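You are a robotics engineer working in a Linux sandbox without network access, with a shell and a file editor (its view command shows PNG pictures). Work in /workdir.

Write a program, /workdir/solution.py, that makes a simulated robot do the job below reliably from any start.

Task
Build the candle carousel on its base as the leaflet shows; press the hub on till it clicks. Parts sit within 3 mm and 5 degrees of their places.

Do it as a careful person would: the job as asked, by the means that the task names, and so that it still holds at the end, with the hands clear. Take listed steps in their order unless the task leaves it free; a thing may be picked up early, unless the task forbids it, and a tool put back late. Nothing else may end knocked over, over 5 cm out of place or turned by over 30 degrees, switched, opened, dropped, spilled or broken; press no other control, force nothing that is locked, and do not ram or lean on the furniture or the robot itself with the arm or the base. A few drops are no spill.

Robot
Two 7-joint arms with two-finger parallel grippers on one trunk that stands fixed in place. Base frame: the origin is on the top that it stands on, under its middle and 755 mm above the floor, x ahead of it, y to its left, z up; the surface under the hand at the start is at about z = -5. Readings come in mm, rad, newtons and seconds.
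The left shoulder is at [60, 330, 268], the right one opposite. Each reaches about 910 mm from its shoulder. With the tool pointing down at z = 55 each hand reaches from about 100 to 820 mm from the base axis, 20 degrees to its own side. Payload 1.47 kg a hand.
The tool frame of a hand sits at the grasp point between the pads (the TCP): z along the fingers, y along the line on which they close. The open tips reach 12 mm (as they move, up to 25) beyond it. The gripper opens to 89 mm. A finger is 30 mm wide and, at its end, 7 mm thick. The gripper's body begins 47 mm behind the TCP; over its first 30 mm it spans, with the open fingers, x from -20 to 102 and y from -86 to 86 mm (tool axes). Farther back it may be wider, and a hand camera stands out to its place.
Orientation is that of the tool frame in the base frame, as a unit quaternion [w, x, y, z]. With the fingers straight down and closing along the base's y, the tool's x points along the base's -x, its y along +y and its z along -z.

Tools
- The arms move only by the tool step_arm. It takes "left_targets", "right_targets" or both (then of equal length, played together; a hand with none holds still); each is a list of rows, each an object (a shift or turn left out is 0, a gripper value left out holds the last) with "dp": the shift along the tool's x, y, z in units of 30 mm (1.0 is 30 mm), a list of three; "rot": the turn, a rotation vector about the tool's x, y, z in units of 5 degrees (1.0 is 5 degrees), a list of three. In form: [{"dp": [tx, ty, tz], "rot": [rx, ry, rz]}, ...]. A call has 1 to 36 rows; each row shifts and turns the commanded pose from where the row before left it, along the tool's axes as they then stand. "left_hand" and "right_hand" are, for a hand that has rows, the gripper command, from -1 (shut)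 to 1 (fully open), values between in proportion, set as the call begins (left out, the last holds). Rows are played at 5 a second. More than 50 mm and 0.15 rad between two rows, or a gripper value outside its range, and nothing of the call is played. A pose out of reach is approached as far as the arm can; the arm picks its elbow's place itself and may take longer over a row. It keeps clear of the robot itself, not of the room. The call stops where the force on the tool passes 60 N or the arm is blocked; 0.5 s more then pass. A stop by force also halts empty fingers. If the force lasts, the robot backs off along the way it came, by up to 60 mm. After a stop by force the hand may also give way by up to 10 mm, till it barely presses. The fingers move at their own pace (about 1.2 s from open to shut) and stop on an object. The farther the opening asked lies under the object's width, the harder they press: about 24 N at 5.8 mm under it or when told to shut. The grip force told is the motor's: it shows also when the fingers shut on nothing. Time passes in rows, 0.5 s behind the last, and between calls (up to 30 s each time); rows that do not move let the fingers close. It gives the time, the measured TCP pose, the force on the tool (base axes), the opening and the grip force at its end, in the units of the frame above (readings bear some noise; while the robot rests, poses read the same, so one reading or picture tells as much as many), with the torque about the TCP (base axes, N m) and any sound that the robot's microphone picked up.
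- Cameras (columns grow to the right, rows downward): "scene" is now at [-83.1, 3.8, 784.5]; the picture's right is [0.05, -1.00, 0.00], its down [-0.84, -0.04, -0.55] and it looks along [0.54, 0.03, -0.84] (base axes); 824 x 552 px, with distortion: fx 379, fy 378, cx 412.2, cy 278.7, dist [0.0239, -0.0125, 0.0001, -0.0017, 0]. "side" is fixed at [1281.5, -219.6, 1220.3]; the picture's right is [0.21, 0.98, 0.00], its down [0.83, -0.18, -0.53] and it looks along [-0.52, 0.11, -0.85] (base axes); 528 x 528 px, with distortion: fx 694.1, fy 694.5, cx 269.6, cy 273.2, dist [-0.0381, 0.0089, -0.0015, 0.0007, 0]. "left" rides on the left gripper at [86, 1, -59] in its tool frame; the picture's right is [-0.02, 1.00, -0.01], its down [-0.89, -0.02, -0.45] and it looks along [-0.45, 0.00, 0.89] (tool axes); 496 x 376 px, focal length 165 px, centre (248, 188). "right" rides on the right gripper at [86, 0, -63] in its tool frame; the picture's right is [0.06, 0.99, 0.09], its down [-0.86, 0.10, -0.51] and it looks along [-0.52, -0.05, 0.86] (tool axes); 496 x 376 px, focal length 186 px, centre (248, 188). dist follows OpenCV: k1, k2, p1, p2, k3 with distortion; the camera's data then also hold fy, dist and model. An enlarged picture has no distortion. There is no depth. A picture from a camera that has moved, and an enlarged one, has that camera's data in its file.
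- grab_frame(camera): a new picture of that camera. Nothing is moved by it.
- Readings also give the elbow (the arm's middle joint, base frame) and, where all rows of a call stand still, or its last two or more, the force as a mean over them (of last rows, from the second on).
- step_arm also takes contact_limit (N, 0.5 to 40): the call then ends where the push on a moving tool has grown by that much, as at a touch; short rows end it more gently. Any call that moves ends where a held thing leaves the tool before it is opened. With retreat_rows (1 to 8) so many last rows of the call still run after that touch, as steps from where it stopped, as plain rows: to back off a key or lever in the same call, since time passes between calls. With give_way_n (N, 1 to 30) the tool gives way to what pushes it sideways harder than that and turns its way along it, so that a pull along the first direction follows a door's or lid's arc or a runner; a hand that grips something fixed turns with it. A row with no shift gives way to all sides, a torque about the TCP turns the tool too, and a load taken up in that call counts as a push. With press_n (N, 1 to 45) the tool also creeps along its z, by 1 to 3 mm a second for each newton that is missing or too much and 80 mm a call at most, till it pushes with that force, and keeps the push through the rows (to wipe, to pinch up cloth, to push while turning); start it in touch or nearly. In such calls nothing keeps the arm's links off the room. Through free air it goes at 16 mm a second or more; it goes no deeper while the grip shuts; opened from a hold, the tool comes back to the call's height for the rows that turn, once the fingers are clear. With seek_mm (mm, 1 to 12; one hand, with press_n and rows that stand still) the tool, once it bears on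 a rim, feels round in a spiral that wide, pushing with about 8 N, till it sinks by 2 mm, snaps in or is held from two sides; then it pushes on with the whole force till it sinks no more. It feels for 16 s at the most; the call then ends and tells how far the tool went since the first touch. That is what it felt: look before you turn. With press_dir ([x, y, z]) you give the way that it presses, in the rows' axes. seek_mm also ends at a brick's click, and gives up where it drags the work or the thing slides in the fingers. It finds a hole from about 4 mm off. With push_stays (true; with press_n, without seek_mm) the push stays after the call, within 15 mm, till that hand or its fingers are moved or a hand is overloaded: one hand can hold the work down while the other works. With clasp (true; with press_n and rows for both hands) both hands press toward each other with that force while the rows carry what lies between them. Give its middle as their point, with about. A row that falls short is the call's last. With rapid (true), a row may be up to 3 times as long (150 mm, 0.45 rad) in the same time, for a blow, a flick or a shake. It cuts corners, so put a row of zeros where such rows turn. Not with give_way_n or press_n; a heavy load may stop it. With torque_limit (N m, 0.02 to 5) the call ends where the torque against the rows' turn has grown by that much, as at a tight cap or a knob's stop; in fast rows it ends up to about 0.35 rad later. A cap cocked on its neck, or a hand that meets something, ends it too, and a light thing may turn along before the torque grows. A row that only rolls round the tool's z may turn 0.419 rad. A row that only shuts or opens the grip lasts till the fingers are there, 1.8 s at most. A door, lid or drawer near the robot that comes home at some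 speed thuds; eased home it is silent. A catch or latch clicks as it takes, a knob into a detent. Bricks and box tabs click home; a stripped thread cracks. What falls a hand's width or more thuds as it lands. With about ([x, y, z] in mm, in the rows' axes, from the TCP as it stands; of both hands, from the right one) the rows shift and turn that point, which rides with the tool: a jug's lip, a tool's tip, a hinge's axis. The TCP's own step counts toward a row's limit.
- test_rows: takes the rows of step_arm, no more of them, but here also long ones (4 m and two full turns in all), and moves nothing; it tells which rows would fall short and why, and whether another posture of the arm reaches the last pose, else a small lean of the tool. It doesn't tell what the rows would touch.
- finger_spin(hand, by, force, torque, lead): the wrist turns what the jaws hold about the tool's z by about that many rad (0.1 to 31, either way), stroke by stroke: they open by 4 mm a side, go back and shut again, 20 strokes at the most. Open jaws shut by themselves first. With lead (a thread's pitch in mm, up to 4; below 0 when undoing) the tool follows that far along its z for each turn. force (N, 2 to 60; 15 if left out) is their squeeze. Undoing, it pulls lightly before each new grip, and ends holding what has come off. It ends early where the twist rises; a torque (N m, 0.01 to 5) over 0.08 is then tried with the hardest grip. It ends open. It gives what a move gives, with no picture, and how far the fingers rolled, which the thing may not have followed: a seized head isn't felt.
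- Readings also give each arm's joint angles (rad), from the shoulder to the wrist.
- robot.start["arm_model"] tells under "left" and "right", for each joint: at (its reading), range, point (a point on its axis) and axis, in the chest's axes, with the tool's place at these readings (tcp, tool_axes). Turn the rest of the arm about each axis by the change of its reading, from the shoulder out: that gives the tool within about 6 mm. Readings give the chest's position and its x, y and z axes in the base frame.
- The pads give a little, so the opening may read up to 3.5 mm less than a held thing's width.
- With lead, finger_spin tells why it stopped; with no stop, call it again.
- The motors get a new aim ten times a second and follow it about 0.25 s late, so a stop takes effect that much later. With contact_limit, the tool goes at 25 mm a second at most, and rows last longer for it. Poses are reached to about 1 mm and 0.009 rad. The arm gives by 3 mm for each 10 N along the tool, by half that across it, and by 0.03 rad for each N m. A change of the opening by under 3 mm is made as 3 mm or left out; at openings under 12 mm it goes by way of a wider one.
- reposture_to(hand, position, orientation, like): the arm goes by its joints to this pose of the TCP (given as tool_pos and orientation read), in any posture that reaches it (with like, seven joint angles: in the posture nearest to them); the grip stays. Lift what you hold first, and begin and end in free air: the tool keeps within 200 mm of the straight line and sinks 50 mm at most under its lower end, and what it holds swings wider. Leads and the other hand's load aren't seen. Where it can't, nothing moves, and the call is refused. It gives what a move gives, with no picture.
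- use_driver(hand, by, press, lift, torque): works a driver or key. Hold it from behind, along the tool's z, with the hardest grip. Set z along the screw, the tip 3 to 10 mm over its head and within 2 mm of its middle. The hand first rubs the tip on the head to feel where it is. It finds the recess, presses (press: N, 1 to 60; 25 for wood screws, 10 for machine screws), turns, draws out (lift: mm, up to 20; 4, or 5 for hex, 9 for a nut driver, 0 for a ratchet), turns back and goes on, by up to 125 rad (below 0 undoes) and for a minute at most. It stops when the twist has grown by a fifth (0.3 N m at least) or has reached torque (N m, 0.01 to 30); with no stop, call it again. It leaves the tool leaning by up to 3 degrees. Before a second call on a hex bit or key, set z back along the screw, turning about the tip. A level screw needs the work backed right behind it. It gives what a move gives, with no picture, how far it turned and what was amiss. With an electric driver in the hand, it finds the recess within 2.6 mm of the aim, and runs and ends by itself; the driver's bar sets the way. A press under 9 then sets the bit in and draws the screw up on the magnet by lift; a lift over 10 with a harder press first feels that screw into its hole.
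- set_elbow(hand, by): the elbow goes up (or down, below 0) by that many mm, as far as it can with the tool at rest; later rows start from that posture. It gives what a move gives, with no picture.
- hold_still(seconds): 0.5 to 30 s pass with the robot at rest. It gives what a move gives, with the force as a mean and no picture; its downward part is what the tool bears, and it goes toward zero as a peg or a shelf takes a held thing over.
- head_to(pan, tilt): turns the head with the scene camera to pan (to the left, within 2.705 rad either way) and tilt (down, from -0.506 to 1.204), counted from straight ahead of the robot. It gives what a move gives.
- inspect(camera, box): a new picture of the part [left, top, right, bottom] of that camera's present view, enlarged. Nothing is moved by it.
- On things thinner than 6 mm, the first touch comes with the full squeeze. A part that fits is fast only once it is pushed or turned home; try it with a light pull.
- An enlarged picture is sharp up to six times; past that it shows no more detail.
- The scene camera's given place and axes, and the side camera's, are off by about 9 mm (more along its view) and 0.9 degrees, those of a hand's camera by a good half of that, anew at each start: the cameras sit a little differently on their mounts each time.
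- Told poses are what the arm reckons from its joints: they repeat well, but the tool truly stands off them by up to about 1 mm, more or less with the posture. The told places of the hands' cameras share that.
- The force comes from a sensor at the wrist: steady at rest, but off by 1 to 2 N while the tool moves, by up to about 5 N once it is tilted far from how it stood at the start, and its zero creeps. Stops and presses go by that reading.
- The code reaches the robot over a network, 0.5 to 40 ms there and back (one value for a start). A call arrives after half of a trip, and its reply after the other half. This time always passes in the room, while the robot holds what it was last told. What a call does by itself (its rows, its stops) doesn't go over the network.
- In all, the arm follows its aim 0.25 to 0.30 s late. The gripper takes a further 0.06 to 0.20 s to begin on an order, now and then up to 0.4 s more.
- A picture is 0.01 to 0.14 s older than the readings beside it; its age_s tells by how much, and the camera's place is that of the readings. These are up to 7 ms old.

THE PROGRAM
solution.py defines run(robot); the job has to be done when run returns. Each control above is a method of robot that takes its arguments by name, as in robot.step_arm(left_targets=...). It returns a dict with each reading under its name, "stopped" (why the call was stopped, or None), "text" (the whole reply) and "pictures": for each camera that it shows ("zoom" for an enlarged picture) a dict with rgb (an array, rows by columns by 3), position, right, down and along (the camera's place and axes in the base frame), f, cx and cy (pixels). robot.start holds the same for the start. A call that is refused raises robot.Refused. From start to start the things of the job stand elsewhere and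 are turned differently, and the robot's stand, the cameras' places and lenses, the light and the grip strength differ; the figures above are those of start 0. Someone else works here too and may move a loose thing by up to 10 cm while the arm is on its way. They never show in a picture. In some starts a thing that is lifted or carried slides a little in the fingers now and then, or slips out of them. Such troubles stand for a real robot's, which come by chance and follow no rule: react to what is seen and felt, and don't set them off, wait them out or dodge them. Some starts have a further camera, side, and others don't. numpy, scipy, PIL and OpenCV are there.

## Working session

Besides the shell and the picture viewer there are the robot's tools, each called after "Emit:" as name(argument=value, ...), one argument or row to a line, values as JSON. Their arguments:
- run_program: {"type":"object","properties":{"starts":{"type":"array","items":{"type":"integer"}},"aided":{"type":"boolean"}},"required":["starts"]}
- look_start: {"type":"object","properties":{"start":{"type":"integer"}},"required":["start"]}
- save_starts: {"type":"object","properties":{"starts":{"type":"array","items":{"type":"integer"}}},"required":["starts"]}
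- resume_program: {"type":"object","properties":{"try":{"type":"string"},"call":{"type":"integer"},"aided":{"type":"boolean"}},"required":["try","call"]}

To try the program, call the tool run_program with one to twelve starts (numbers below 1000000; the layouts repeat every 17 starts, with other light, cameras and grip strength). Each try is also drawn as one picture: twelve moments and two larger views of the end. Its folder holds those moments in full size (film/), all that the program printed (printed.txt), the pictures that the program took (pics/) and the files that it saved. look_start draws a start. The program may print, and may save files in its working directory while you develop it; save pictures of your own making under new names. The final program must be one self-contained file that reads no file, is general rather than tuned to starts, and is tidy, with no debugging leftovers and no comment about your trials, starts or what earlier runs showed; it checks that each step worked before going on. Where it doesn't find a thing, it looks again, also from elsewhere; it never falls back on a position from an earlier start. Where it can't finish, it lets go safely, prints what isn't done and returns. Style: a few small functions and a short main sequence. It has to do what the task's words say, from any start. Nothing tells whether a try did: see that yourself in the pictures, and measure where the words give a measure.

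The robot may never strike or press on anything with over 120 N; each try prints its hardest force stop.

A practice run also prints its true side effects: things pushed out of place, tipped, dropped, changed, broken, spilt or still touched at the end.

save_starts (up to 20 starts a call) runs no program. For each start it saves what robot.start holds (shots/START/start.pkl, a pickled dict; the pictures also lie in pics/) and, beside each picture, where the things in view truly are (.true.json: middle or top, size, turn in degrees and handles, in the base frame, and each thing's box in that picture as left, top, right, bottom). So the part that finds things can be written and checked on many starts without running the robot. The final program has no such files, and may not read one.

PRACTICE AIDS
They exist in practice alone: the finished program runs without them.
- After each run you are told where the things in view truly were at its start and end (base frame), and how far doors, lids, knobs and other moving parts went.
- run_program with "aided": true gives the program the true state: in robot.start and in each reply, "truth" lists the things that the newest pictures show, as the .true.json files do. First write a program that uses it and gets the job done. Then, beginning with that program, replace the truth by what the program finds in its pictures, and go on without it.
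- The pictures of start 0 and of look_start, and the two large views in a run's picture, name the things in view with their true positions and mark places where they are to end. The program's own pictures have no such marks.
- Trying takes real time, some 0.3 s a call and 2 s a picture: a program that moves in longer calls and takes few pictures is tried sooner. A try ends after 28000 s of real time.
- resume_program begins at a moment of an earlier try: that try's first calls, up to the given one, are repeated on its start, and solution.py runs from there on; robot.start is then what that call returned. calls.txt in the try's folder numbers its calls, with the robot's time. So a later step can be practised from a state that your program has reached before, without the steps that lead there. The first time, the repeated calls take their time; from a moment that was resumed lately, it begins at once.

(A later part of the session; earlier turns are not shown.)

```bash
cd /workdir/dev && cat src/i_skills.py
```

```text
# ---------------------------------------------------------------- watching the carousel

def arrange(shop):
    """Puts the built parts where their seats now are."""
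    for part in shop.built:
        part.pose = part.parent.pose @ part.seat


def free_seats(shop, kind):
    """What takes the kind, and its seats that are still empty."""
    _, parent, seats = next(step for step in LEAFLET if step[0] == kind)
    parent = shop.the(parent)
    taken = [part.seat for part in shop.built if part.kind == kind]
    seats = [seat for seat in seats if all(distance(seat, other) > 5 for other in taken)]
    return parent, [seat @ turn('z', angle) for seat in seats for angle in ((0, 180) if kind == 'turntable' else (0,))]


def set_rotor(shop, angle):
    turntable = shop.the('turntable')
    turntable.seat = pose_of(turntable.seat[:3, 3]) @ turn('z', angle)
    arrange(shop)


def rotor_angle(shop):
    return heading(shop.the('turntable').seat[:, 0])


def rotor_marks(shop):
    """What shows how the rotor is turned."""
    return [part.holes() if part.kind in ('turntable', 'hub') else part
            for part in shop.built if part.kind in ROTOR]


def follow_rotor(shop, views):
    """Finds how the rotor is turned. It counts as unturned unless the views plainly show otherwise."""
    @functools.cache
    def evidence(by, reach=2.5):
        set_rotor(shop, before + by)
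        return support(rotor_marks(shop), views, shop.things, reach) - min(1.5 * abs(by), 8 + abs(by) / 60)

    before = rotor_angle(shop)
    rough = max(range(-18, 19, 6), key=evidence)
    if evidence(rough) < 6 * len(rotor_marks(shop)):
        rough = max(range(-180, 180, 6), key=evidence)
    set_rotor(shop, before + rough)
    marks = rotor_marks(shop)
    fit(marks, views, leeway(0.2, (0.1, 0.1, 3)), 3, shop.things, marks[0].pose)
    fine = wrap(heading((inv(shop.the('base').pose) @ marks[0].pose)[:, 0]) - before)
    set_rotor(shop, before + max(0, fine, key=lambda by: evidence(by, 1.0)))


def follow_carousel(shop, views, head=None):
    """Brings the place of the base and the turn of the rotor up to date."""
    base = shop.the('base')
    base.pose = shift(z=shop.floor - base.pose[2, 3]) @ base.pose
    arrange(shop)
    steady = [base, *(part for part in shop.built if part.kind not in ('snowman', 'fir', 'vane'))]
    fit(steady, views, leeway((3, 3, 0.4), (0, 0, 2)), 5, shop.things, base.pose)
    arrange(shop)
    if support(steady, views, shop.things, 1) < 0:
        raise Astray('the carousel is not where it was')
    if head:
        aim_head(shop, steady, head, leeway(1.5, 0.2), 4)
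    if shop.built:
        follow_rotor(shop, [*views, head] if head else views)


def refind_carousel(shop):
    """Searches for the base again, after it has not been where it was."""
    base, tiles = shop.the('base'), head_tiles(shop)
    found = find_base(shop, tiles)
    angle = heading(base.pose[:, 0])
    base.pose = shift(*found.pose[:2, 3], shop.floor) @ turn('z', angle + wrap(heading(found.pose[:, 0]) - angle, 180))
    arrange(shop)
    follow_carousel(shop, tiles)


def misfit(part, pose):
    """How far a part is from a pose, as a share of what is allowed."""
    nearest = min(pose @ symmetries(part.kind), key=lambda way: norm(rotation_vector(inv(way) @ part.pose)))
    round_ = PERIODS.get(part.kind) == 0 or part.kind in ('turntable', 'hub')
    degrees = (degrees_between(nearest[:3, 2], part.pose[:3, 2]) if round_
               else np.degrees(norm(rotation_vector(inv(nearest) @ part.pose))))
    return max(norm(part.middle - part.copy(nearest).middle) / (4 if part.kind == 'vane' else 2.5), degrees / 4.5)


def count_as_built(shop, part, parent, seat):
    angle = heading((inv(parent.pose @ seat) @ part.pose)[:, 0]) if part.kind in ('turntable', 'hub') else 0
    part.parent, part.seat = parent, seat @ turn('z', angle) @ turn('y', VANE_SAG if part.kind == 'vane' else 0)
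    shop.built.append(part)
    arrange(shop)


def accept_if_seated(shop, part):
    """Counts a part that was found as built if it sits in one of its seats."""
    parent, seats = free_seats(shop, part.kind)
    seat = min(seats, key=lambda one: misfit(part, parent.pose @ one))
    if misfit(part, parent.pose @ seat) < 1:
        count_as_built(shop, part, parent, seat)
    return part in shop.built


def look_round(shop, thing, count, radius, reach):
    """Pictures of the carousel or a part of it from several sides, some from low down."""
    views = []
    for _ in range(count):
        views.append(look(shop, shop.arms_by_distance(thing)[0], thing, radius, reach, views, steep=(30, 50, 68)))
    return views


def confirm(shop, part, views):
    """Whether these or better views show a built part in its seat; if not, it counts as loose again."""
    for closer in False, True:
        if closer:
            views = look_round(shop, part, 2, part.shape.radius + 45, 260)
            follow_carousel(shop, views)
        seen = part.copy()
        fit([seen], views, leeway(2, (3, 3, 5)), 4, shop.besides(part))
        if agreement(seen, views, shop.besides(part)) > 0.38 and misfit(seen, part.pose) < 1:
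            if part.kind in ('turntable', 'hub'):
                part.seat = part.seat @ turn('z', heading((inv(part.pose) @ seen.pose)[:, 0]))
            arrange(shop)
            return True
    shop.built.remove(part)
    return False


def check_work(shop):
    """Looks the carousel over from all round; whether every built part is still in its seat."""
    whole = Thing('carousel', shop.the('base').pose, Shape(('wood', lathe((80, 30), (80, 170)))))
    views = look_round(shop, whole, 3, 130, 330)
    follow_carousel(shop, views)
    bearing = [part.parent for part in shop.built]
    return all([confirm(shop, part, views) for part in list(shop.built) if part not in bearing])


# ---------------------------------------------------------------- handling a part

def holds(arm, grip):
    return arm.gap > max(grip.width - 5, 3) and arm.squeeze > 2


def take_hold(shop, part, plan, views=()):
    """Closes the fingers on the part, after a last look from just above it."""
    arm, gap, relative = plan.arm, plan.grip.width + PLAY, inv(part.pose) @ plan.tool
    _, back, _ = handling(shop, arm, plan.tool[None], gap, LIFT, shop.besides(part))
    arm.set_gap(gap)
    travel(shop, arm, back[0], plan.tool @ shift(z=-BACK))
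    view = hand_picture(shop, arm, part.middle, part.shape.radius + 25)
    if part in shop.built:
        follow_carousel(shop, [view])
    else:
        fit([part], [*views, view], leeway(2, 1), 3, shop.things)
        fit([part], [view], leeway((1.5, 1.5, 0.3), 0.2), 2, shop.things, pose_of(part.middle, view.pose[:3, :3]))
    if agreement(part, [view], shop.things) < 0.42:
        raise Setback(f'the {part.kind} is no longer where it was')
    tool = part.pose @ relative
    if arm.glide(tool @ shift(z=-12), contact_limit=8) or arm.glide(tool, 2.5, contact_limit=6):
        if distance(arm.pose, tool) > 2:
            arm.glide(tool @ shift(z=-BACK))
            raise Setback(f'the fingers met something on the way to the {part.kind}')
    arm.set_gap(GENTLE.get(part.kind, 0))
    if not holds(arm, plan.grip) or arm.gap > plan.grip.width + 5.5:
        let_go(arm, gap)
        raise Setback(f'the fingers did not get the {part.kind}')


def let_go(arm, gap):
    arm.load = None
    arm.set_gap(gap)
    arm.glide(arm.pose @ shift(z=-12), 4)
    arm.glide(arm.pose @ shift(z=12 - BACK), contact_limit=15)


def landing(shop, part):
    """Where a falling part would first meet something."""
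    drops = np.array([shift(z=-drop) @ part.pose for drop in range(0, 1000, 4)])
    skins = place_points(drops, part.shape.skin)
    return drops[(shop.gaps(skins, np.zeros(skins.shape[1]), shop.besides(part)).min(1) < 0).argmax()]


def squared(hold, point):
    """The hold after flat faces of the part have come to lie against the pads."""
    closing = hold[:3, 1]
    face = np.sign(closing) * (abs(closing) == abs(closing).max())
    swing = unit(np.cross(closing, face)) * np.radians(degrees_between(closing, face))
    return twist(np.r_[point, swing]) @ shift(*-point) @ hold


def held_askew(arm):
    return arm.load.kind == 'vane' and arm.gap > 13.5


def find_in_hand(shop, arm, views, slides=(0, 12)):
    """Measures how the part sits in the fingers, where it may have swung or slid; returns how surely.

    The hand shades the part, so the fits are judged without regard to colour.
    """
    part, tries = arm.load, []
    if part.kind in ('vane', 'beam') and not held_askew(arm):
        part.pose = arm.pose @ inv(squared(arm.hold, arm.grip.point))
    frame = pose_of(place_points(part.pose, arm.grip.point), arm.pose[:3, :3])
    tight, wide = leeway((0.8, 0.3, 1.2), (1, 5, 2)), leeway((5, 0.5, 6), (6, 15, 4))
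    for slide, errors, reach in (0, tight, 4), *((slide, wide, 12) for slide in slides):
        moved = part.copy(shift(z=-slide) @ part.pose)
        fit([moved], views, errors, reach, shop.besides(part), frame)
        moved.shape = part.shape.colourless
        tries.append((agreement(moved, views, shop.besides(part), 0.4) + 0.04 * (not tries), moved.pose))
    score, part.pose = max(tries, key=lambda item: item[0])
    arm.hold = inv(part.pose) @ arm.pose
    early = shortfall(symmetries(part.kind) @ arm.hold, arm.grip.width, arm.grip.rim)
    arm.grip = arm.grip._replace(point=part.local(frame[:3, 3]), early=min(early, ENTRIES[part.kind] - 3))
    return score


def check_load(shop, arm):
    """Makes sure that the fingers still have the part. One that has slid to a thinner place is lifted back."""
    while arm.load and not holds(arm, arm.grip):
        part, height = arm.load, arm.load.middle[2]
        arm.rest()
        view = hand_picture(shop, arm, part.middle, part.shape.radius + 50)
        arm.grip = arm.grip._replace(width=arm.gap)
        if not holds(arm, arm.grip):
            arm.load, part.pose = None, landing(shop, part)
            arm.glide(arm.pose @ shift(z=-30), contact_limit=8)
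            raise Fallen(f'the {part.kind} has slipped out of the fingers')
        print(f'The {part.kind} has slid in the fingers.')
        find_in_hand(shop, arm, [view], range(0, 61, 12))
        arm.glide(shift(z=max(height - part.middle[2], 0)) @ arm.pose, 4, contact_limit=15)


def look_at_load(shop, arm):
    check_load(shop, arm)
    return find_in_hand(shop, arm, [hand_picture(shop, arm, arm.load.middle, arm.load.shape.radius + 25)])


def pick_up(shop, part, plan, views):
    """Takes the part and lifts it; whether it then sits in the fingers well enough to be built in."""
    arm = plan.arm
    take_hold(shop, part, plan, views)
    arm.load, arm.grip, arm.hold = part, plan.grip, inv(part.pose) @ arm.pose
    arm.hold = arm.hold @ shift(y=(inv(arm.hold) @ np.r_[plan.grip.point, 1])[1])
    for rise, pace in (18, 4), (LIFT - 18, 14):
        arm.glide(shift(z=rise) @ arm.pose, pace, contact_limit=15)
        check_load(shop, arm)
    return look_at_load(shop, arm) > 0.36 and not held_askew(arm)


def carry_over(shop, arm, targets, rise, raised, extra=0.0):
    """Takes the held part to above the best of the targets; returns the pose that it is to get there."""
    part, grip = arm.load, arm.grip._replace(pose=arm.hold)
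    costs, tools = grip_costs(shop, arm, part, targets, [grip], rise, raised)
    if not np.isfinite(costs.min()):
        raise Setback(f'the {part.kind} cannot be put there as it is held')
    tool = tools[(costs[:, 0] + extra).argmin(), 0]
    _, _, above = handling(shop, arm, tool[None], grip.width + PLAY, rise, shop.besides(part))
    travel(shop, arm, above[0], shift(z=rise) @ tool)
    check_load(shop, arm)
    return shift(z=-raised) @ tool @ inv(grip.pose)


def lay_down(shop, arm):
    """Leaves the held part on the mat, the right way up if that can be done, else as it hangs."""
    check_load(shop, arm)
    up = -arm.hold[:3, 2]
    hanging = -np.degrees(np.arcsin(np.clip(up[0], -1, 1))), heading(up[:0:-1]), 3, 50
    places, costs = lying_places(shop, arm.load, [*RELEASES[arm.load.kind], hanging])
    place = carry_over(shop, arm, places, LIFT, DROP, costs)
    look_at_load(shop, arm)
    if not arm.glide(shift(z=8) @ place @ arm.hold, 8, contact_limit=6):
        arm.glide(shift(z=-6) @ place @ arm.hold, 1.3, contact_limit=4)
    let_go(arm, arm.grip.width + PLAY)


def lower_into(shop, arm, seat, nudges):
    """Lowers the held part into its seat, feeling round it where it meets the rim."""
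    entry, goal = ENTRIES[arm.load.kind], seat @ arm.hold
    for nudge in nudges:
        mouth = shift(*nudge, entry + 2.5) @ goal
        arm.glide(mouth, 4, contact_limit=8)
        arm.glide(mouth)
        for limit in 4, 8:
            arm.glide(shift(z=goal[2, 3] - 3 - arm.pose[2, 3]) @ arm.pose, 1.3, contact_limit=limit)
            check_load(shop, arm)
            if (arm.pose - goal)[2, 3] < arm.grip.early + 2.5:
                return True
        arm.glide(shift(z=mouth[2, 3] - arm.pose[2, 3]) @ arm.pose, 4)
    return False


def press_home(arm):
    """Presses the hub straight down, harder and harder, till it clicks."""
    for force in 15, 25, 33, 40, 45:
        if arm.clicked:
            break
        arm.step([{}] * 6, press_n=force, press_dir=(-arm.pose[2, :3]).tolist())
    if not arm.clicked:
        arm.glide(shift(z=ENTRIES['hub'] + HOVER) @ arm.pose, 4)
        raise Setback('the hub has not clicked')


def watch(shop, arm, point, radius):
    """Pictures by the hand and the head, by which the carousel and the held part are brought up to date."""
    own, head = hand_picture(shop, arm, point, radius), head_picture(shop, point, radius + 20)
    check_load(shop, arm)
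    follow_carousel(shop, [own], head)
    if arm.load:
        find_in_hand(shop, arm, [own, head])
    return own, head


def hover(shop, arm, radius):
    """Brings the held part over a free seat, once more if it has shifted much; returns its pose in that seat."""
    part = arm.load
    parent, seats = free_seats(shop, part.kind)
    for _ in range(2):
        goal = carry_over(shop, arm, [parent.pose @ seat for seat in seats], ENTRIES[part.kind] + HOVER,
                          arm.grip.early + 1.5)
        seat, planned = inv(parent.pose) @ goal, goal @ arm.hold
        watch(shop, arm, (part.middle + goal[:3, 3]) / 2, radius)
        if abs(place_points(parent.pose @ seat @ arm.hold - planned, [(0, 0, 20), (0, 0, -60)])).max() < 6:
            break
    return parent.pose @ seat


def insert(shop, arm):
    """Puts the held part into a free seat, and checks that it sits there."""
    part, arm.clicked = arm.load, False
    radius = max(70, part.shape.radius + 25)
    for ring in 0, 0.9, 1.6:
        goal = hover(shop, arm, radius)
        nudges = [(0, 0)] + [turn('z', angle)[:2, 0] * ring for angle in range(0, 360, 60) if ring]
        if lower_into(shop, arm, goal, nudges):
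            watch(shop, arm, part.middle, radius)
            if part.kind == 'hub' or misfit(part, shift(z=arm.grip.early) @ goal) < 2.5:
                break
        arm.glide(shift(z=(goal @ arm.hold - arm.pose)[2, 3] + ENTRIES[part.kind] + HOVER) @ arm.pose, 5)
    else:
        raise Setback(f'the {part.kind} does not go in')
    if part.kind == 'hub':
        press_home(arm)
    let_go(arm, arm.grip.width + PLAY)
    parent, seats = free_seats(shop, part.kind)
    count_as_built(shop, part, parent, min(seats, key=lambda seat: norm(parent.pose @ seat - goal)))
    if not confirm(shop, part, watch(shop, arm, part.middle, radius)):
        raise Setback(f'the {part.kind} does not seem to sit right')


def turn_rotor(shop, by):
    """Turns the rotor by its spindle or, once that is on, by the hub."""
    handle = [part for part in shop.built if part.kind in ('turntable', 'hub')][-1]
    grips, plans = [grip for grip in GRIPS[handle.kind] if grip.pose[2, 2] < -0.999], []
    for arm, grip in itertools.product(shop.arms, grips):
        tools = handle.pose @ symmetries(handle.kind) @ grip.pose
        costs, joints, _ = handling(shop, arm, tools, grip.width + PLAY, LIFT, shop.besides(handle))
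        ends = joints[:, 6] - np.radians(by) * (arm.axes[6] @ arm.tool[:3, 2])
        plans += [Plan(cost + grip.cost + arm.parked + abs(end) / 3, arm, grip, tool)
                  for cost, end, tool in zip(costs, ends, tools) if abs(end) < 2.8 and np.isfinite(cost)]
    plan, angle = cheapest(plans), rotor_angle(shop) + by
    if not plan.arm:
        raise Setback('no hand can turn the rotor')
    take_hold(shop, handle, plan)
    plan.arm.glide(plan.arm.pose @ turn('z', rotor_angle(shop) - angle), contact_limit=12)
    set_rotor(shop, angle)
    let_go(plan.arm, plan.grip.width + PLAY)
    follow_carousel(shop, [hand_picture(shop, plan.arm, handle.middle, 110)])


# ---------------------------------------------------------------- the job

def set_aside(shop, blocker):
    """Moves a loose part that is in the way to a free place."""
    blocker.failures += 1
    part, views = study(shop, blocker)
    if part:
        plan = easiest_take(shop, part)
        if not plan.arm:
            raise Setback(f'no grip suits the {part.kind} that is in the way')
        pick_up(shop, part, plan, views)
        lay_down(shop, plan.arm)


def fit_part(shop, kind):
    """Finds a loose part of the kind and builds it in, or lays it ready for that."""
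    part, views = find_part(shop, kind)
    if accept_if_seated(shop, part):
        return
    part.failures += 1
    takes = {arm: ways_to_take(shop, arm, part) for arm in shop.arms}
    if not any(takes.values()):
        return set_aside(shop, find_blocker(shop, part))
    plan, by, direct = plan_direct(shop, part, takes), 0, True
    if plan.cost > 16 and kind in ROTOR and kind != 'turntable':
        turned, angle = plan_with_turn(shop, part, takes)
        plan, by = (turned._replace(cost=turned.cost + 4), angle) if turned.cost + 4 < plan.cost else (plan, 0)
    if plan.cost > 20 and (detour := plan_detour(shop, part, takes)).cost + 10 < plan.cost:
        plan, by, direct = detour, 0, False
    if by:
        turn_rotor(shop, by)
    if not pick_up(shop, part, plan, views) or not direct:
        return lay_down(shop, plan.arm)
    try:
        insert(shop, plan.arm)
    except Astray:
        refind_carousel(shop)
        insert(shop, plan.arm)


def missing(shop):
    return [kind for kind, count in PARTS.items() for _ in range(count - sum(p.kind == kind for p in shop.built))]


def free_hands(shop):
    """Puts down what a hand still holds."""
    for arm in shop.arms:
        if arm.load:
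            arm.load.failures += 1
            lay_down(shop, arm)


def next_move(shop):
    """Does the next thing that the carousel needs; whether it is finished."""
    free_hands(shop)
    if missing(shop):
        fit_part(shop, missing(shop)[0])
    elif abs(wrap(rotor_angle(shop), 180)) > 3:
        turn_rotor(shop, -wrap(rotor_angle(shop), 180))
    else:
        return check_work(shop)
    return False


def build(shop):
    tries, remedy = collections.Counter(), None
    while tries[len(shop.built)] < 20:
        tries[len(shop.built)] += 1
        try:
            if remedy:
                remedy(shop)
                remedy = None
            if next_move(shop):
                return
        except Setback as setback:
            print(f'Setback: {setback}.')
            remedy = {Astray: refind_carousel, Fallen: check_work}.get(type(setback))
    raise Hopeless('too many setbacks')


def set_down_here(shop):
    """Lowers what cannot be taken anywhere onto whatever is under it."""
    for arm in shop.arms:
        if arm.load:
            arm.glide(shift(z=-6) @ landing(shop, arm.load) @ arm.hold, 2, contact_limit=4)
            let_go(arm, arm.grip.width + PLAY)


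def withdraw(shop):
    """Leaves the hands empty and clear of the work."""
    for step in free_hands, free_hands, set_down_here, lambda _: park(shop, *shop.arms):
        try:
            step(shop)
        except (Setback, shop.robot.Refused) as setback:
            print(f'Setback: {setback}.')


def run(robot):
    shop = Shop(robot)
    try:
        survey(shop)
        build(shop)
        print('The carousel is built.')
    except (Setback, Hopeless, robot.Refused) as reason:
        print(f'Stopped: {reason}. Not built in: {", ".join(missing(shop)) or "nothing"}.')
    withdraw(shop)
```

```bash
cd /workdir/dev && cat src/a_geometry.py src/b_parts.py src/c_vision.py
```

```text
"""Builds the candle carousel on its base, in the order of the leaflet.

Each part is a set of convex pieces. The same pieces are matched to the edges in the pictures and
serve to keep the hands clear. Lengths are in mm and poses are 4 x 4 matrices in the base frame.
"""
import collections
import functools
import itertools

import cv2
import numpy as np
from numpy.linalg import inv, norm
from scipy.spatial import ConvexHull
from scipy.spatial.transform import Rotation


class Setback(Exception):
    """A step did not work; it may be tried again."""


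class Astray(Setback):
    """The carousel has been moved."""


class Fallen(Setback):
    """A part has left the fingers."""


class Hopeless(Exception):
    """A step cannot be done."""


# ---------------------------------------------------------------- poses

STILL = np.eye(4)


def pose_of(position, rotation=STILL[:3, :3]):
    pose = np.eye(4)
    pose[:3, :3], pose[:3, 3] = rotation, position
    return pose


def shift(x=0.0, y=0.0, z=0.0):
    return pose_of((x, y, z))


def turn(axis, degrees):
    i, j = {'x': (1, 2), 'y': (2, 0), 'z': (0, 1)}[axis]
    pose, angle = np.eye(4), np.radians(degrees)
    pose[i, i] = pose[j, j] = np.cos(angle)
    pose[j, i], pose[i, j] = np.sin(angle), -np.sin(angle)
    return pose


def twist(step):
    """The pose for a shift and a rotation vector."""
    return pose_of(step[:3], Rotation.from_rotvec(step[3:]).as_matrix())


def rotation_vector(pose):
    return Rotation.from_matrix(pose[..., :3, :3]).as_rotvec()


def place_points(pose, points):
    """Points given in a pose, or in each of several, as seen from outside."""
    origin = pose[:3, 3] if pose.ndim == 2 else pose[..., None, :3, 3]
    return np.asarray(points) @ pose[..., :3, :3].swapaxes(-1, -2) + origin


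def unit(vectors):
    return vectors / (norm(vectors, axis=-1, keepdims=True) + 1e-12)


def degrees_between(a, b):
    return np.degrees(np.arccos(np.clip(unit(a) @ unit(b), -1, 1)))


def heading(vector):
    return np.degrees(np.arctan2(vector[1], vector[0]))


def wrap(angle, period=360):
    return (angle + period / 2) % period - period / 2


def distance(a, b):
    return norm(a[:3, 3] - b[:3, 3])


def tilt_of(pose):
    return degrees_between(pose[:3, 2], STILL[:3, 2])


# ---------------------------------------------------------------- shapes

def batches(rows, size):
    """Slices that cover the rows, for work that would take much memory all at once."""
    return [slice(first, first + size) for first in range(0, len(rows), size)]


def box(x0, x1, y0, y1, z0, z1):
    return np.array(list(itertools.product((x0, x1), (y0, y1), (z0, z1))), float)


def lathe(*profile, x=0.0, y=0.0):
    """Corners of a solid of revolution through the given (radius, height) pairs."""
    count = 4 * int(3 + 1.6 * np.sqrt(max(radius for radius, _ in profile)))
    angles = np.arange(count) * 2 * np.pi / count
    return np.vstack([np.c_[x + radius * np.cos(angles), y + radius * np.sin(angles), np.full(count, z)]
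                      for radius, z in profile])


def spot(radius, z, x=0.0, y=0.0):
    """A round mark on a level face, such as the mouth of a hole."""
    return lathe((radius, z - 0.02), (radius, z + 0.02), x=x, y=y)


BEVELS = unit(np.array([way for way in itertools.product((-1, 0, 1), repeat=3) if any(way)]))


def hull_of(corners):
    """Bounding planes and true edges (two ends, two faces) of the convex hull."""
    hull = ConvexHull(corners)
    planes, face = np.unique(hull.equations.round(6) + 0.0, axis=0, return_inverse=True)
    edges = [(*np.delete(triangle, k), face[i], face[j]) for i, triangle in enumerate(hull.simplices)
             for k, j in enumerate(hull.neighbors[i]) if face[i] < face[j]]
    edges = np.array(edges)
    bevels = np.c_[BEVELS, -(corners @ BEVELS.T).max(0)]
    return np.vstack([planes, bevels]), corners[edges[:, :2]], edges[:, 2:]


def along_edges(ends, step):
    """Evenly spread points on the edges, with the edge of each."""
    lengths = norm(ends[:, 1] - ends[:, 0], axis=1)
    passed = np.cumsum(lengths)
    marks = np.arange(step / 2, passed[-1], step)
    edge = np.searchsorted(passed, marks)
    share = ((passed[edge] - marks) / lengths[edge])[:, None]
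    return ends[edge, 0] * share + ends[edge, 1] * (1 - share), edge


class Shape:
    """Convex pieces, each given as (colour, corners)."""

    def __init__(self, *pieces):
        planes, ends, faces = zip(*(hull_of(corners) for _, corners in pieces))
        self.first = np.cumsum([0] + [len(p) for p in planes[:-1]])
        self.planes, self.ends = np.vstack(planes), np.vstack(ends)
        self.faces = np.vstack([f + first for f, first in zip(faces, self.first)])
        self.piece = np.repeat(np.arange(len(pieces)), [len(e) for e in ends])
        self.pieces, self.colours = pieces, np.array([colour for colour, _ in pieces])
        self.corners = np.vstack([corners for _, corners in pieces])
        self.middle = (self.corners.min(0) + self.corners.max(0)) / 2
        self.radius = norm(self.corners - self.middle, axis=1).max()

    def skin(self):
        points = np.vstack([self.corners, along_edges(self.ends, 2.0)[0]])
        return points[np.unique((points * 6 / self.radius).round(), axis=0, return_index=True)[1]]

    def holes(self):
        return Shape(*(piece for piece in self.pieces if piece[0] == 'hole'))

    def colourless(self):
        return Shape(*((f'any {colour}', corners) for colour, corners in self.pieces))

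    def heights(self, points):
        return points @ self.planes[:, :3].T + self.planes[:, 3]

    def gaps(self, points):
        """How far each point is at least from the shape; below zero inside it."""
        return np.maximum.reduceat(self.heights(points), self.first, axis=1).min(1)

    def crossed(self, eye, points, beyond=1.0):
        """For each point and piece: does the line of sight pass through the piece?"""
        at_eye = self.heights(eye) + 0.3
        slope = self.heights(points) + 0.3 - at_eye + 1e-9
        meet = -at_eye / slope
        enter = np.maximum.reduceat(np.where(slope < 0, meet, 0), self.first, axis=1)
        leave = np.minimum.reduceat(np.where(slope > 0, meet, beyond), self.first, axis=1)
        return enter < np.minimum(leave, beyond)

    def outline(self, eye, step):
        """Points of the visible outline, with their outward directions and colours."""
        facing = self.heights(eye) > 0
        rim = np.flatnonzero(facing[self.faces[:, 0]] != facing[self.faces[:, 1]])
        points, edge = along_edges(self.ends[rim], step)
        edge = rim[edge]
        outward = unit(np.cross(self.ends[edge, 1] - self.ends[edge, 0], points - eye))
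        bisector = self.planes[self.faces[edge], :3].sum(1)
        outward *= np.sign((outward * bisector).sum(1))[:, None]
        colours = self.colours[self.piece[edge]]
        blends = self.crossed(eye, points + outward, 9.0) & (colours[:, None] == self.colours)
        seen = ~self.crossed(eye, points).any(1) & ~blends.any(1)
        return points[seen], outward[seen], colours[seen]


class Balls:
    """A part of the robot, as a cluster of balls."""

    def __init__(self, centres, radii):
        self.centres, self.radii = centres, radii

    def hides(self, eye, points):
        apart = norm(self.centres - eye, axis=1) > self.radii + 10
        centres, radii = self.centres[apart] - eye, self.radii[apart]
        hidden = np.zeros(len(points), bool)
        for rows in batches(points, 1000):
            ahead = unit(points[rows] - eye) @ centres.T
            nearest = np.clip(ahead, 0, norm(points[rows] - eye, axis=1)[:, None])
            hidden[rows] = ((centres ** 2).sum(1) - 2 * nearest * ahead + nearest ** 2 < radii ** 2).any(1)
        return hidden


def string_of_balls(start, end, radius, pitch=0.8):
    """Rows of centre and radius."""
    count = 1 + int(np.ceil(norm(np.subtract(end, start)) / radius / pitch))
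    return np.c_[np.linspace(start, end, count), np.full(count, radius)]


def stem_roll(degrees):
    """A turn of a vane about its stem."""
    return shift(z=6) @ turn('x', degrees) @ shift(z=-6)


def vane_blade():
    half = [(38, 8), (92, 26), (100, 18)]
    flat = [(x, side * y, z) for x, y in half for side in (-1, 1) for z in (4.75, 7.25)]
    return place_points(stem_roll(30), flat)


def easel_rib(y):
    return np.array([(x, y + side, z) for x, z in ((88, 3), (-69, 3), (-17, 190)) for side in (-1.5, 1.5)])


MAT_THICKNESS, VANE_SAG = 12, 2.5
SHAPES = {
    'base': Shape(('brown', lathe((98, 8), (100, 10), (100, 28), (98, 30))),
                  ('brass', lathe((16, 30), (16, 32.5))),
                  ('brass', lathe((4, 32.5), (4, 47), (3, 48))),
                  *[('hole', spot(4.8, 30, x=x)) for x in (-70, 70)],
                  *[('hole', spot(19.8, 30, y=y)) for y in (-74.2, 74.2)]),
    'turntable': Shape(('white', lathe((49.3, 0), (50, 0.7), (50, 11.3), (49.3, 12))),
                       ('wood', lathe((9, 12), (9, 89))),
                       ('brass', lathe((4, 89), (4, 135), (3, 136))),
                       ('hole', spot(4.8, 12, x=34))),
    'snowman': Shape(('wood', lathe((3.8, 0), (4.5, 0.7), (4.5, 11))),
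                     ('white', lathe((8, 11), (11.7, 14.5), (13.5, 20), (13.5, 23), (12, 28), (8.3, 32))),
                     ('white', lathe((8, 32), (10, 38), (10.4, 42), (9.5, 46), (7.5, 49))),
                     ('black', lathe((10.3, 49), (10.3, 51.5))),
                     ('black', lathe((7, 51.5), (7, 63)))),
    'fir': Shape(('wood', lathe((3.8, 0), (4.5, 0.7), (4.5, 11))),
                 ('brown', lathe((10.5, 11), (10.5, 23))),
                 ('green', lathe((14, 23), (7, 39))),
                 ('green', lathe((12, 39), (5.7, 54))),
                 ('green', lathe((9, 54), (0.4, 73)))),
    'tealight': Shape(('metal', lathe((18.3, 0), (19, 0.7), (19, 21.5))), ('white', spot(18.7, 21.5))),
    'post': Shape(('wood', lathe((3.8, 0), (4.5, 0.7), (4.5, 12))),
                  ('red', lathe((7.3, 12), (8, 12.7), (8, 111.3), (7.3, 112))),
                  ('wood', lathe((4.5, 112), (4.5, 123.3), (3.8, 124)))),
    'beam': Shape(('brown', box(-85, 85, -12, 12, 0, 12)),
                  *[('hole', spot(5.15 if x else 4.5, z, x=x)) for x in (-70, 0, 70) for z in (0, 12)]),
    'hub': Shape(('red', lathe((36.3, 0), (37, 0.7), (37, 15.3), (36.3, 16))),
                 ('brass', lathe((8.5, 16), (8.5, 36), (0.6, 50))),
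                 *[('hole', place_points(turn('z', angle), box(19.3, 30.7, -3.7, 3.7, z - 0.02, z + 0.02)))
                   for angle in range(0, 360, 60) for z in (0, 16)]),
    'vane': Shape(('wood', box(-7, 40, -5.9, 5.9, 0, 11.8)), ('wood', vane_blade()),
                  ('wood', box(-5.4, 5.4, -3.4, 3.4, -14, 0))),
    'holder': Shape(('grey', box(-14, 14, -14, 14, 0, 16)), ('hole', spot(5, 16))),
    'bump': Shape(('grey', lathe((20, 0), (20, 16)))),
    'trestles': Shape(('grey', box(-55, 55, -25, 25, -8, 0))),
    'mat': Shape(('mat', box(-450, 450, -140, 140, -MAT_THICKNESS, 0))),
    'easel': Shape(('card', place_points(shift(96) @ turn('y', -30), box(-4, 0, -213, 213, 2, 299))),
                   ('card', box(-98, 96, -210, 210, 0, 3)), *[('card', easel_rib(y)) for y in (-138, 138)]),
    'trunk': Shape(('dark', lathe((65, -10), (65, 330), x=-15)), ('dark', lathe((60, 330), (60, 900), x=-55)),
                   *[('dark', lathe((60, -10), (60, 170), x=60, y=y)) for y in (-330, 330)]),
    'parked arm': Shape(('white', box(-90, 90, -90, 90, -280, 450))),
}

SHAPES['pegless vane'] = Shape(*SHAPES['vane'].pieces[:2])

# The ways each kind lies on a level top and propped on something, as (pitch, roll).
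RESTS = {'turntable': [(0, 0), (110, 0)], 'snowman': [(0, 0), (96, 0)], 'fir': [(0, 0), (97, 0)],
         'tealight': [(0, 0), (90, 0), (180, 0)], 'post': [(0, 0), (90, 0)], 'beam': [(0, 0), (0, 90)],
         'hub': [(0, 0), (137, 0)], 'easel': [(0, 0), (-100, 0)],
         'vane': [(11, -30), (0, -58), (-8, -79), (-8, 98), (0, 134), (0, 163)]}
PROPPED = {'tealight': [(35, 0)], 'hub': [(90, 0)], 'vane': [(3, 0), (0, -20)]}
# The turn about its axis after which a kind looks the same; 0 for the round ones.
PERIODS = {'base': 180, 'mat': 180, 'beam': 180, 'hub': 60, 'holder': 90, 'snowman': 0, 'fir': 0,
           'tealight': 0, 'post': 0}

# The steps of the leaflet: the kind of part, what takes it, and its seats there.
LEAFLET = [('turntable', 'base', [shift(z=32.5)]),
           ('snowman', 'turntable', [shift(34, 0, 1)]),
           ('fir', 'turntable', [shift(-34, 0, 1)]),
           ('tealight', 'base', [shift(0, y, 18) for y in (-74.2, 74.2)]),
           ('post', 'base', [shift(x, 0, 18) for x in (-70, 70)]),
           ('beam', 'base', [shift(z=130)]),
           ('hub', 'turntable', [shift(z=120.5)]),
           ('vane', 'hub', [turn('z', angle) @ shift(25, 0, 16) for angle in range(0, 360, 60)])]
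PARTS = {kind: len(seats) for kind, _, seats in LEAFLET}
ROTOR = 'turntable', 'snowman', 'fir', 'hub', 'vane'
# How far above its seat each kind begins to enter.
ENTRIES = {'turntable': 16, 'snowman': 11, 'fir': 11, 'tealight': 12, 'post': 12, 'beam': 39, 'hub': 16, 'vane': 14}


# ---------------------------------------------------------------- pictures

class Thing:
    """Something in the room, as far as it is known."""

    def __init__(self, kind, pose, shape=None):
        self.kind, self.pose, self.shape = kind, pose, shape or SHAPES[kind]
        self.score, self.failures, self.parent, self.seat = 0.0, 0, None, None

    def copy(self, pose=None):
        return Thing(self.kind, self.pose if pose is None else pose, self.shape)

    def holes(self):
        return Thing(self.kind, self.pose, self.shape.holes)

    @property
    def middle(self):
        return place_points(self.pose, self.shape.middle)

    def local(self, points):
        return (points - self.pose[:3, 3]) @ self.pose[:3, :3]

    def hides(self, eye, points):
        rays = points - eye
        share = np.clip((rays @ (self.middle - eye)) / (rays ** 2).sum(1), 0, 1)
        hidden = norm(eye + share[:, None] * rays - self.middle, axis=1) < self.shape.radius
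        if hidden.any():
            hidden[hidden] = self.shape.crossed(self.local(eye), self.local(points[hidden])).any(1)
        return hidden


ANY, WARM_WHITE = (-999, 999), (1.04, 1.0, 0.96)
COLOURS = {  # ranges of hue (degrees), saturation and brightness
    'brown': ((9, 50), (0.35, 1), (0.12, 0.78)), 'brass': ((-5, 55), (0.6, 1), (0.2, 1)),
    'wood': ((15, 65), (0.24, 0.82), (0.3, 1)), 'red': ((-20, 22), (0.5, 1), (0.22, 1)),
    'green': ((96, 150), (0.52, 1), (0.14, 0.65)), 'mat': ((95, 170), (0.19, 0.8), (0.1, 0.6)),
    'white': (ANY, (0, 0.28), (0.3, 1)), 'grey': (ANY, (0, 0.34), (0.12, 0.85)),
    'black': (ANY, (0, 0.5), (0, 0.3)), 'card': (ANY, (0, 0.36), (0.25, 1)),
}


def colour_gains(rgb):
    """What undoes the cast of a camera, so that the many white and grey things come out a warm white."""
    pixels = rgb[::3, ::3].reshape(-1, 3).astype(float)
    pixels = np.vstack([pixels[(pixels.min(1) > 70) & (pixels.max(1) < 240)], WARM_WHITE])
    tints, cast = pixels / pixels.mean(1, keepdims=True), np.ones(3)
    for spread in 0.12, 0.08, 0.06, 0.06:
        cast = np.average(tints, 0, np.exp(-((tints - cast) ** 2).sum(1) / spread ** 2) + 1e-9)
    return np.clip(WARM_WHITE / cast, 0.9, 1.1)


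def likeness(rgb, colour):
    """How well each pixel suits the colour, from 0 to 1."""
    hue, saturation, brightness = cv2.split(cv2.cvtColor(rgb / np.float32(255), cv2.COLOR_RGB2HSV))
    result = 1.0
    for value, (low, high), fade in zip((wrap(hue - 120) + 120, saturation, brightness), COLOURS[colour],
                                        (12, 0.1, 0.1)):
        result = result * np.clip(1 + np.minimum(value - low, high - value) / fade, 0, 1)
    return result


def edge_value(step, inner=None, outer=None):
    """What an edge counts for, given how well its two sides suit the colour expected inside."""
    value = step ** 2 / (step ** 2 + 14 ** 2)
    return value if inner is None else value * (0.12 + 0.88 * inner) * (1 - 0.35 * outer)


def sample(image, pixels):
    return cv2.remap(image, pixels.astype(np.float32), None, cv2.INTER_LINEAR, borderMode=cv2.BORDER_REPLICATE)


class View:
    """A picture with its camera, and the parts of the robot that stand before it."""

    def __init__(self, rgb, pose, focal, centre, blockers=()):
        self.rgb, self.pose, self.focal, self.centre = rgb, pose, focal, np.array(centre)
        self.blockers = list(blockers)
        self.size = np.array(rgb.shape[1::-1])
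        self.levels = {}

    @property
    def eye(self):
        return self.pose[:3, 3]

    def project(self, points):
        seen = (points - self.eye) @ self.pose[:3, :3]
        return self.centre + self.focal * seen[..., :2] / np.maximum(seen[..., 2:], 1)

    def shows(self, points, border=3):
        pixels = self.project(points)
        return ((pixels > border) & (pixels < self.size - 1 - border)).all(-1)

    def level(self, blur):
        """The blurred picture and its edge tensor, scaled to read the height of a step."""
        if blur not in self.levels:
            smooth = cv2.GaussianBlur(self.rgb.astype(np.float32), (0, 0), blur)
            gain, tensor = np.hypot(blur, 1.0) * 0.31, np.zeros_like(smooth[..., :2])
            for channel in np.moveaxis(smooth, 2, 0):
                dx, dy = cv2.Sobel(channel, -1, 1, 0, scale=gain), cv2.Sobel(channel, -1, 0, 1, scale=gain)
                tensor[..., 0] += dx * dx - dy * dy
                tensor[..., 1] += 2 * dx * dy
            self.levels[blur] = smooth, tensor
        return self.levels[blur]


def view_of(picture, blockers=()):
    axes = Rotation.from_matrix(np.c_[picture['right'], picture['down'], picture['along']]).as_matrix()
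    centre = picture['cx'] - 0.5, picture['cy'] - 0.5
    return View(picture['rgb'], pose_of(picture['position'], axes), picture['f'], centre, blockers)


def floor_grid(floor, low, high, pixel):
    x, y = np.arange(low[0], high[0], pixel), np.arange(high[1], low[1], -pixel)
    return np.stack(np.broadcast_arrays(x, y[:, None], floor), 2, dtype=np.float32)


def from_above(views, floor, low, high, pixel):
    """Pictures from one camera place, redrawn as one that looks straight down on the floor."""
    eye, ground = views[0].eye, floor_grid(floor, low, high, pixel)
    rgb, best = np.zeros(ground.shape, np.uint8), np.full(ground.shape[:2], -np.inf)
    for view in views:
        blur = 0.4 * pixel * view.focal / norm(np.r_[(low + high) / 2, floor] - eye)
        smooth = cv2.GaussianBlur(view.rgb, (0, 0), blur)
        for rows in batches(ground, 100):
            pixels = view.project(ground[rows])
            inside = np.minimum(np.minimum(pixels, view.size - pixels).min(2), 3) + view.focal * 1e-4
            better = inside > best[rows]
            rgb[rows][better], best[rows][better] = sample(smooth, pixels)[better], inside[better]
    centre = (eye[0] - low[0]) / pixel, (high[1] - eye[1]) / pixel
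    return View(rgb, pose_of(eye) @ turn('x', 180), (eye[2] - floor) / pixel, centre, views[0].blockers)


# ---------------------------------------------------------------- matching shapes to edges

BLURS = 0.8, 1.5, 3.0


class Match:
    """The edges of a view that lie across the outline of a thing, up to reach (mm) from it."""

    def __init__(self, thing, view, reach, others):
        step = max(thing.shape.radius / 40, 1.0, 2 * norm(thing.middle - view.eye) / view.focal)
        points, outward, colours = thing.shape.outline(thing.local(view.eye), step)
        points, outward = place_points(thing.pose, points), outward @ thing.pose[:3, :3].T
        seen = view.shows(points)
        for other in [*others, *view.blockers]:
            if other is not thing:
                seen[seen] = ~other.hides(view.eye, points[seen])
        self.share = seen.mean() if len(seen) else 0.0
        self.view, self.points, self.colours = view, points[seen], colours[seen]
        self.normals = unit(outward[seen] @ view.pose[:3, :2])
        depth = np.median((self.points - view.eye) @ view.pose[:3, 2]) if seen.any() else np.inf
        self.spread = max(0.8, reach * view.focal / depth / 2)
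        self.offsets = np.linspace(-3, 3, 33) * self.spread
        self.strength = self.edges() if seen.any() else np.zeros((0, len(self.offsets)))

    def edges(self):
        blur = min(BLURS, key=lambda value: abs(value - self.spread / 4))
        smooth, tensor = self.view.level(blur)
        normals = self.normals[:, None]
        pixels = self.view.project(self.points)[:, None] + self.offsets[:, None] * normals
        doubled = np.dstack([normals[..., 0] ** 2 - normals[..., 1] ** 2, 2 * normals[..., 0] * normals[..., 1]])
        step = np.sqrt(np.maximum((sample(tensor, pixels) * doubled).sum(2), 0))
        peak = np.zeros(step.shape, bool)
        peak[:, 1:-1] = (step[:, 1:-1] > step[:, :-2]) & (step[:, 1:-1] >= step[:, 2:])
        inner, outer = (sample(smooth, pixels + side * (1 + 1.5 * blur) * normals) for side in (-1, 1))
        for colour in set(self.colours):
            rows = self.colours == colour
            sides = [likeness(side[rows], colour) for side in (inner, outer) if colour in COLOURS]
            step[rows] = edge_value(step[rows], *sides)
        return step * peak

    def pull(self, moved):
        """For outline points moved by so many pixels: how far to their edges, and how surely."""
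        weights = self.strength * np.exp(-0.5 * ((self.offsets - moved[:, None]) / self.spread) ** 2)
        sure = weights.max(1, initial=0)
        weights = weights ** 2
        return (weights @ self.offsets) / (weights.sum(1) + 1e-12) - moved, sure

    def sure(self):
        return self.pull(np.zeros(len(self.points)))[1]

    def slopes(self, frame):
        """How the outline moves in the picture with a small twist in the given frame."""
        view = self.view
        seen = (self.points - view.eye) @ view.pose[:3, :3]
        lean = (self.normals * seen[:, :2]).sum(1) / seen[:, 2]
        across = (np.c_[self.normals, -lean] * view.focal / seen[:, 2:]) @ view.pose[:3, :3].T
        return np.c_[across @ frame[:3, :3], np.cross(self.points - frame[:3, 3], across) @ frame[:3, :3]]


def leeway(mm, degrees):
    """Expected errors of a pose, for three shifts and three turns."""
    return np.maximum(np.r_[np.broadcast_to(mm, 3), np.radians(np.broadcast_to(degrees, 3))], 1e-5)


def fit(things, views, errors, reach, others=(), frame=None, mount_errors=leeway(0, 0)):
    """Moves the things as one body till their outlines lie on the edges of the views.

    With mount_errors the cameras are corrected too, all alike; that correction is returned.
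    """
    frame = pose_of(things[0].middle) if frame is None else frame
    scale, total = np.r_[errors, mount_errors], np.zeros(12)
    poses, cameras = [thing.pose for thing in things], [view.pose for view in views]
    for factor in 0.6 ** np.arange(max(3, 1 + int(np.log(reach / 0.3) / 0.51))):
        matches = [Match(thing, view, reach * factor, [*things, *others]) for view in views for thing in things]
        slopes = [np.c_[match.slopes(frame), -match.slopes(match.view.pose)] * scale for match in matches]
        step = np.zeros(12)
        for _ in range(4):
            normal, right = np.eye(12), -(total + step)
            for match, slope in zip(matches, slopes):
                way, sure = match.pull(slope @ step)
                weighted = slope.T * sure / (2 * match.spread) ** 2
                normal, right = normal + weighted @ slope, right + weighted @ way
            step += np.linalg.solve(normal, right)
        total += step
        motion, mount = frame @ twist((total * scale)[:6]) @ inv(frame), twist((total * scale)[6:])
        for thing, pose in zip(things, poses):
            thing.pose = motion @ pose
        for view, pose in zip(views, cameras):
            view.pose = pose @ mount
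    return mount


def support(things, views, others, reach):
    """How much of the outlines lies on edges, less what wrong outlines would find by chance."""
    return sum((Match(thing, view, reach, others).sure() - 0.3).sum() for thing in things for view in views)


def agreement(thing, views, others=(), reach=0.8):
    """How well the views bear out the thing, from 0 to 1. Faint edges all round outweigh a few strong ones."""
    matches = [Match(thing, view, reach, others) for view in views]
    sure = np.concatenate([match.sure() for match in matches])
    share = max(match.share for match in matches)
    return np.mean([sure, np.minimum(sure / 0.3, 1)]) * min(1.0, share / 0.4) if len(sure) else 0.0
```

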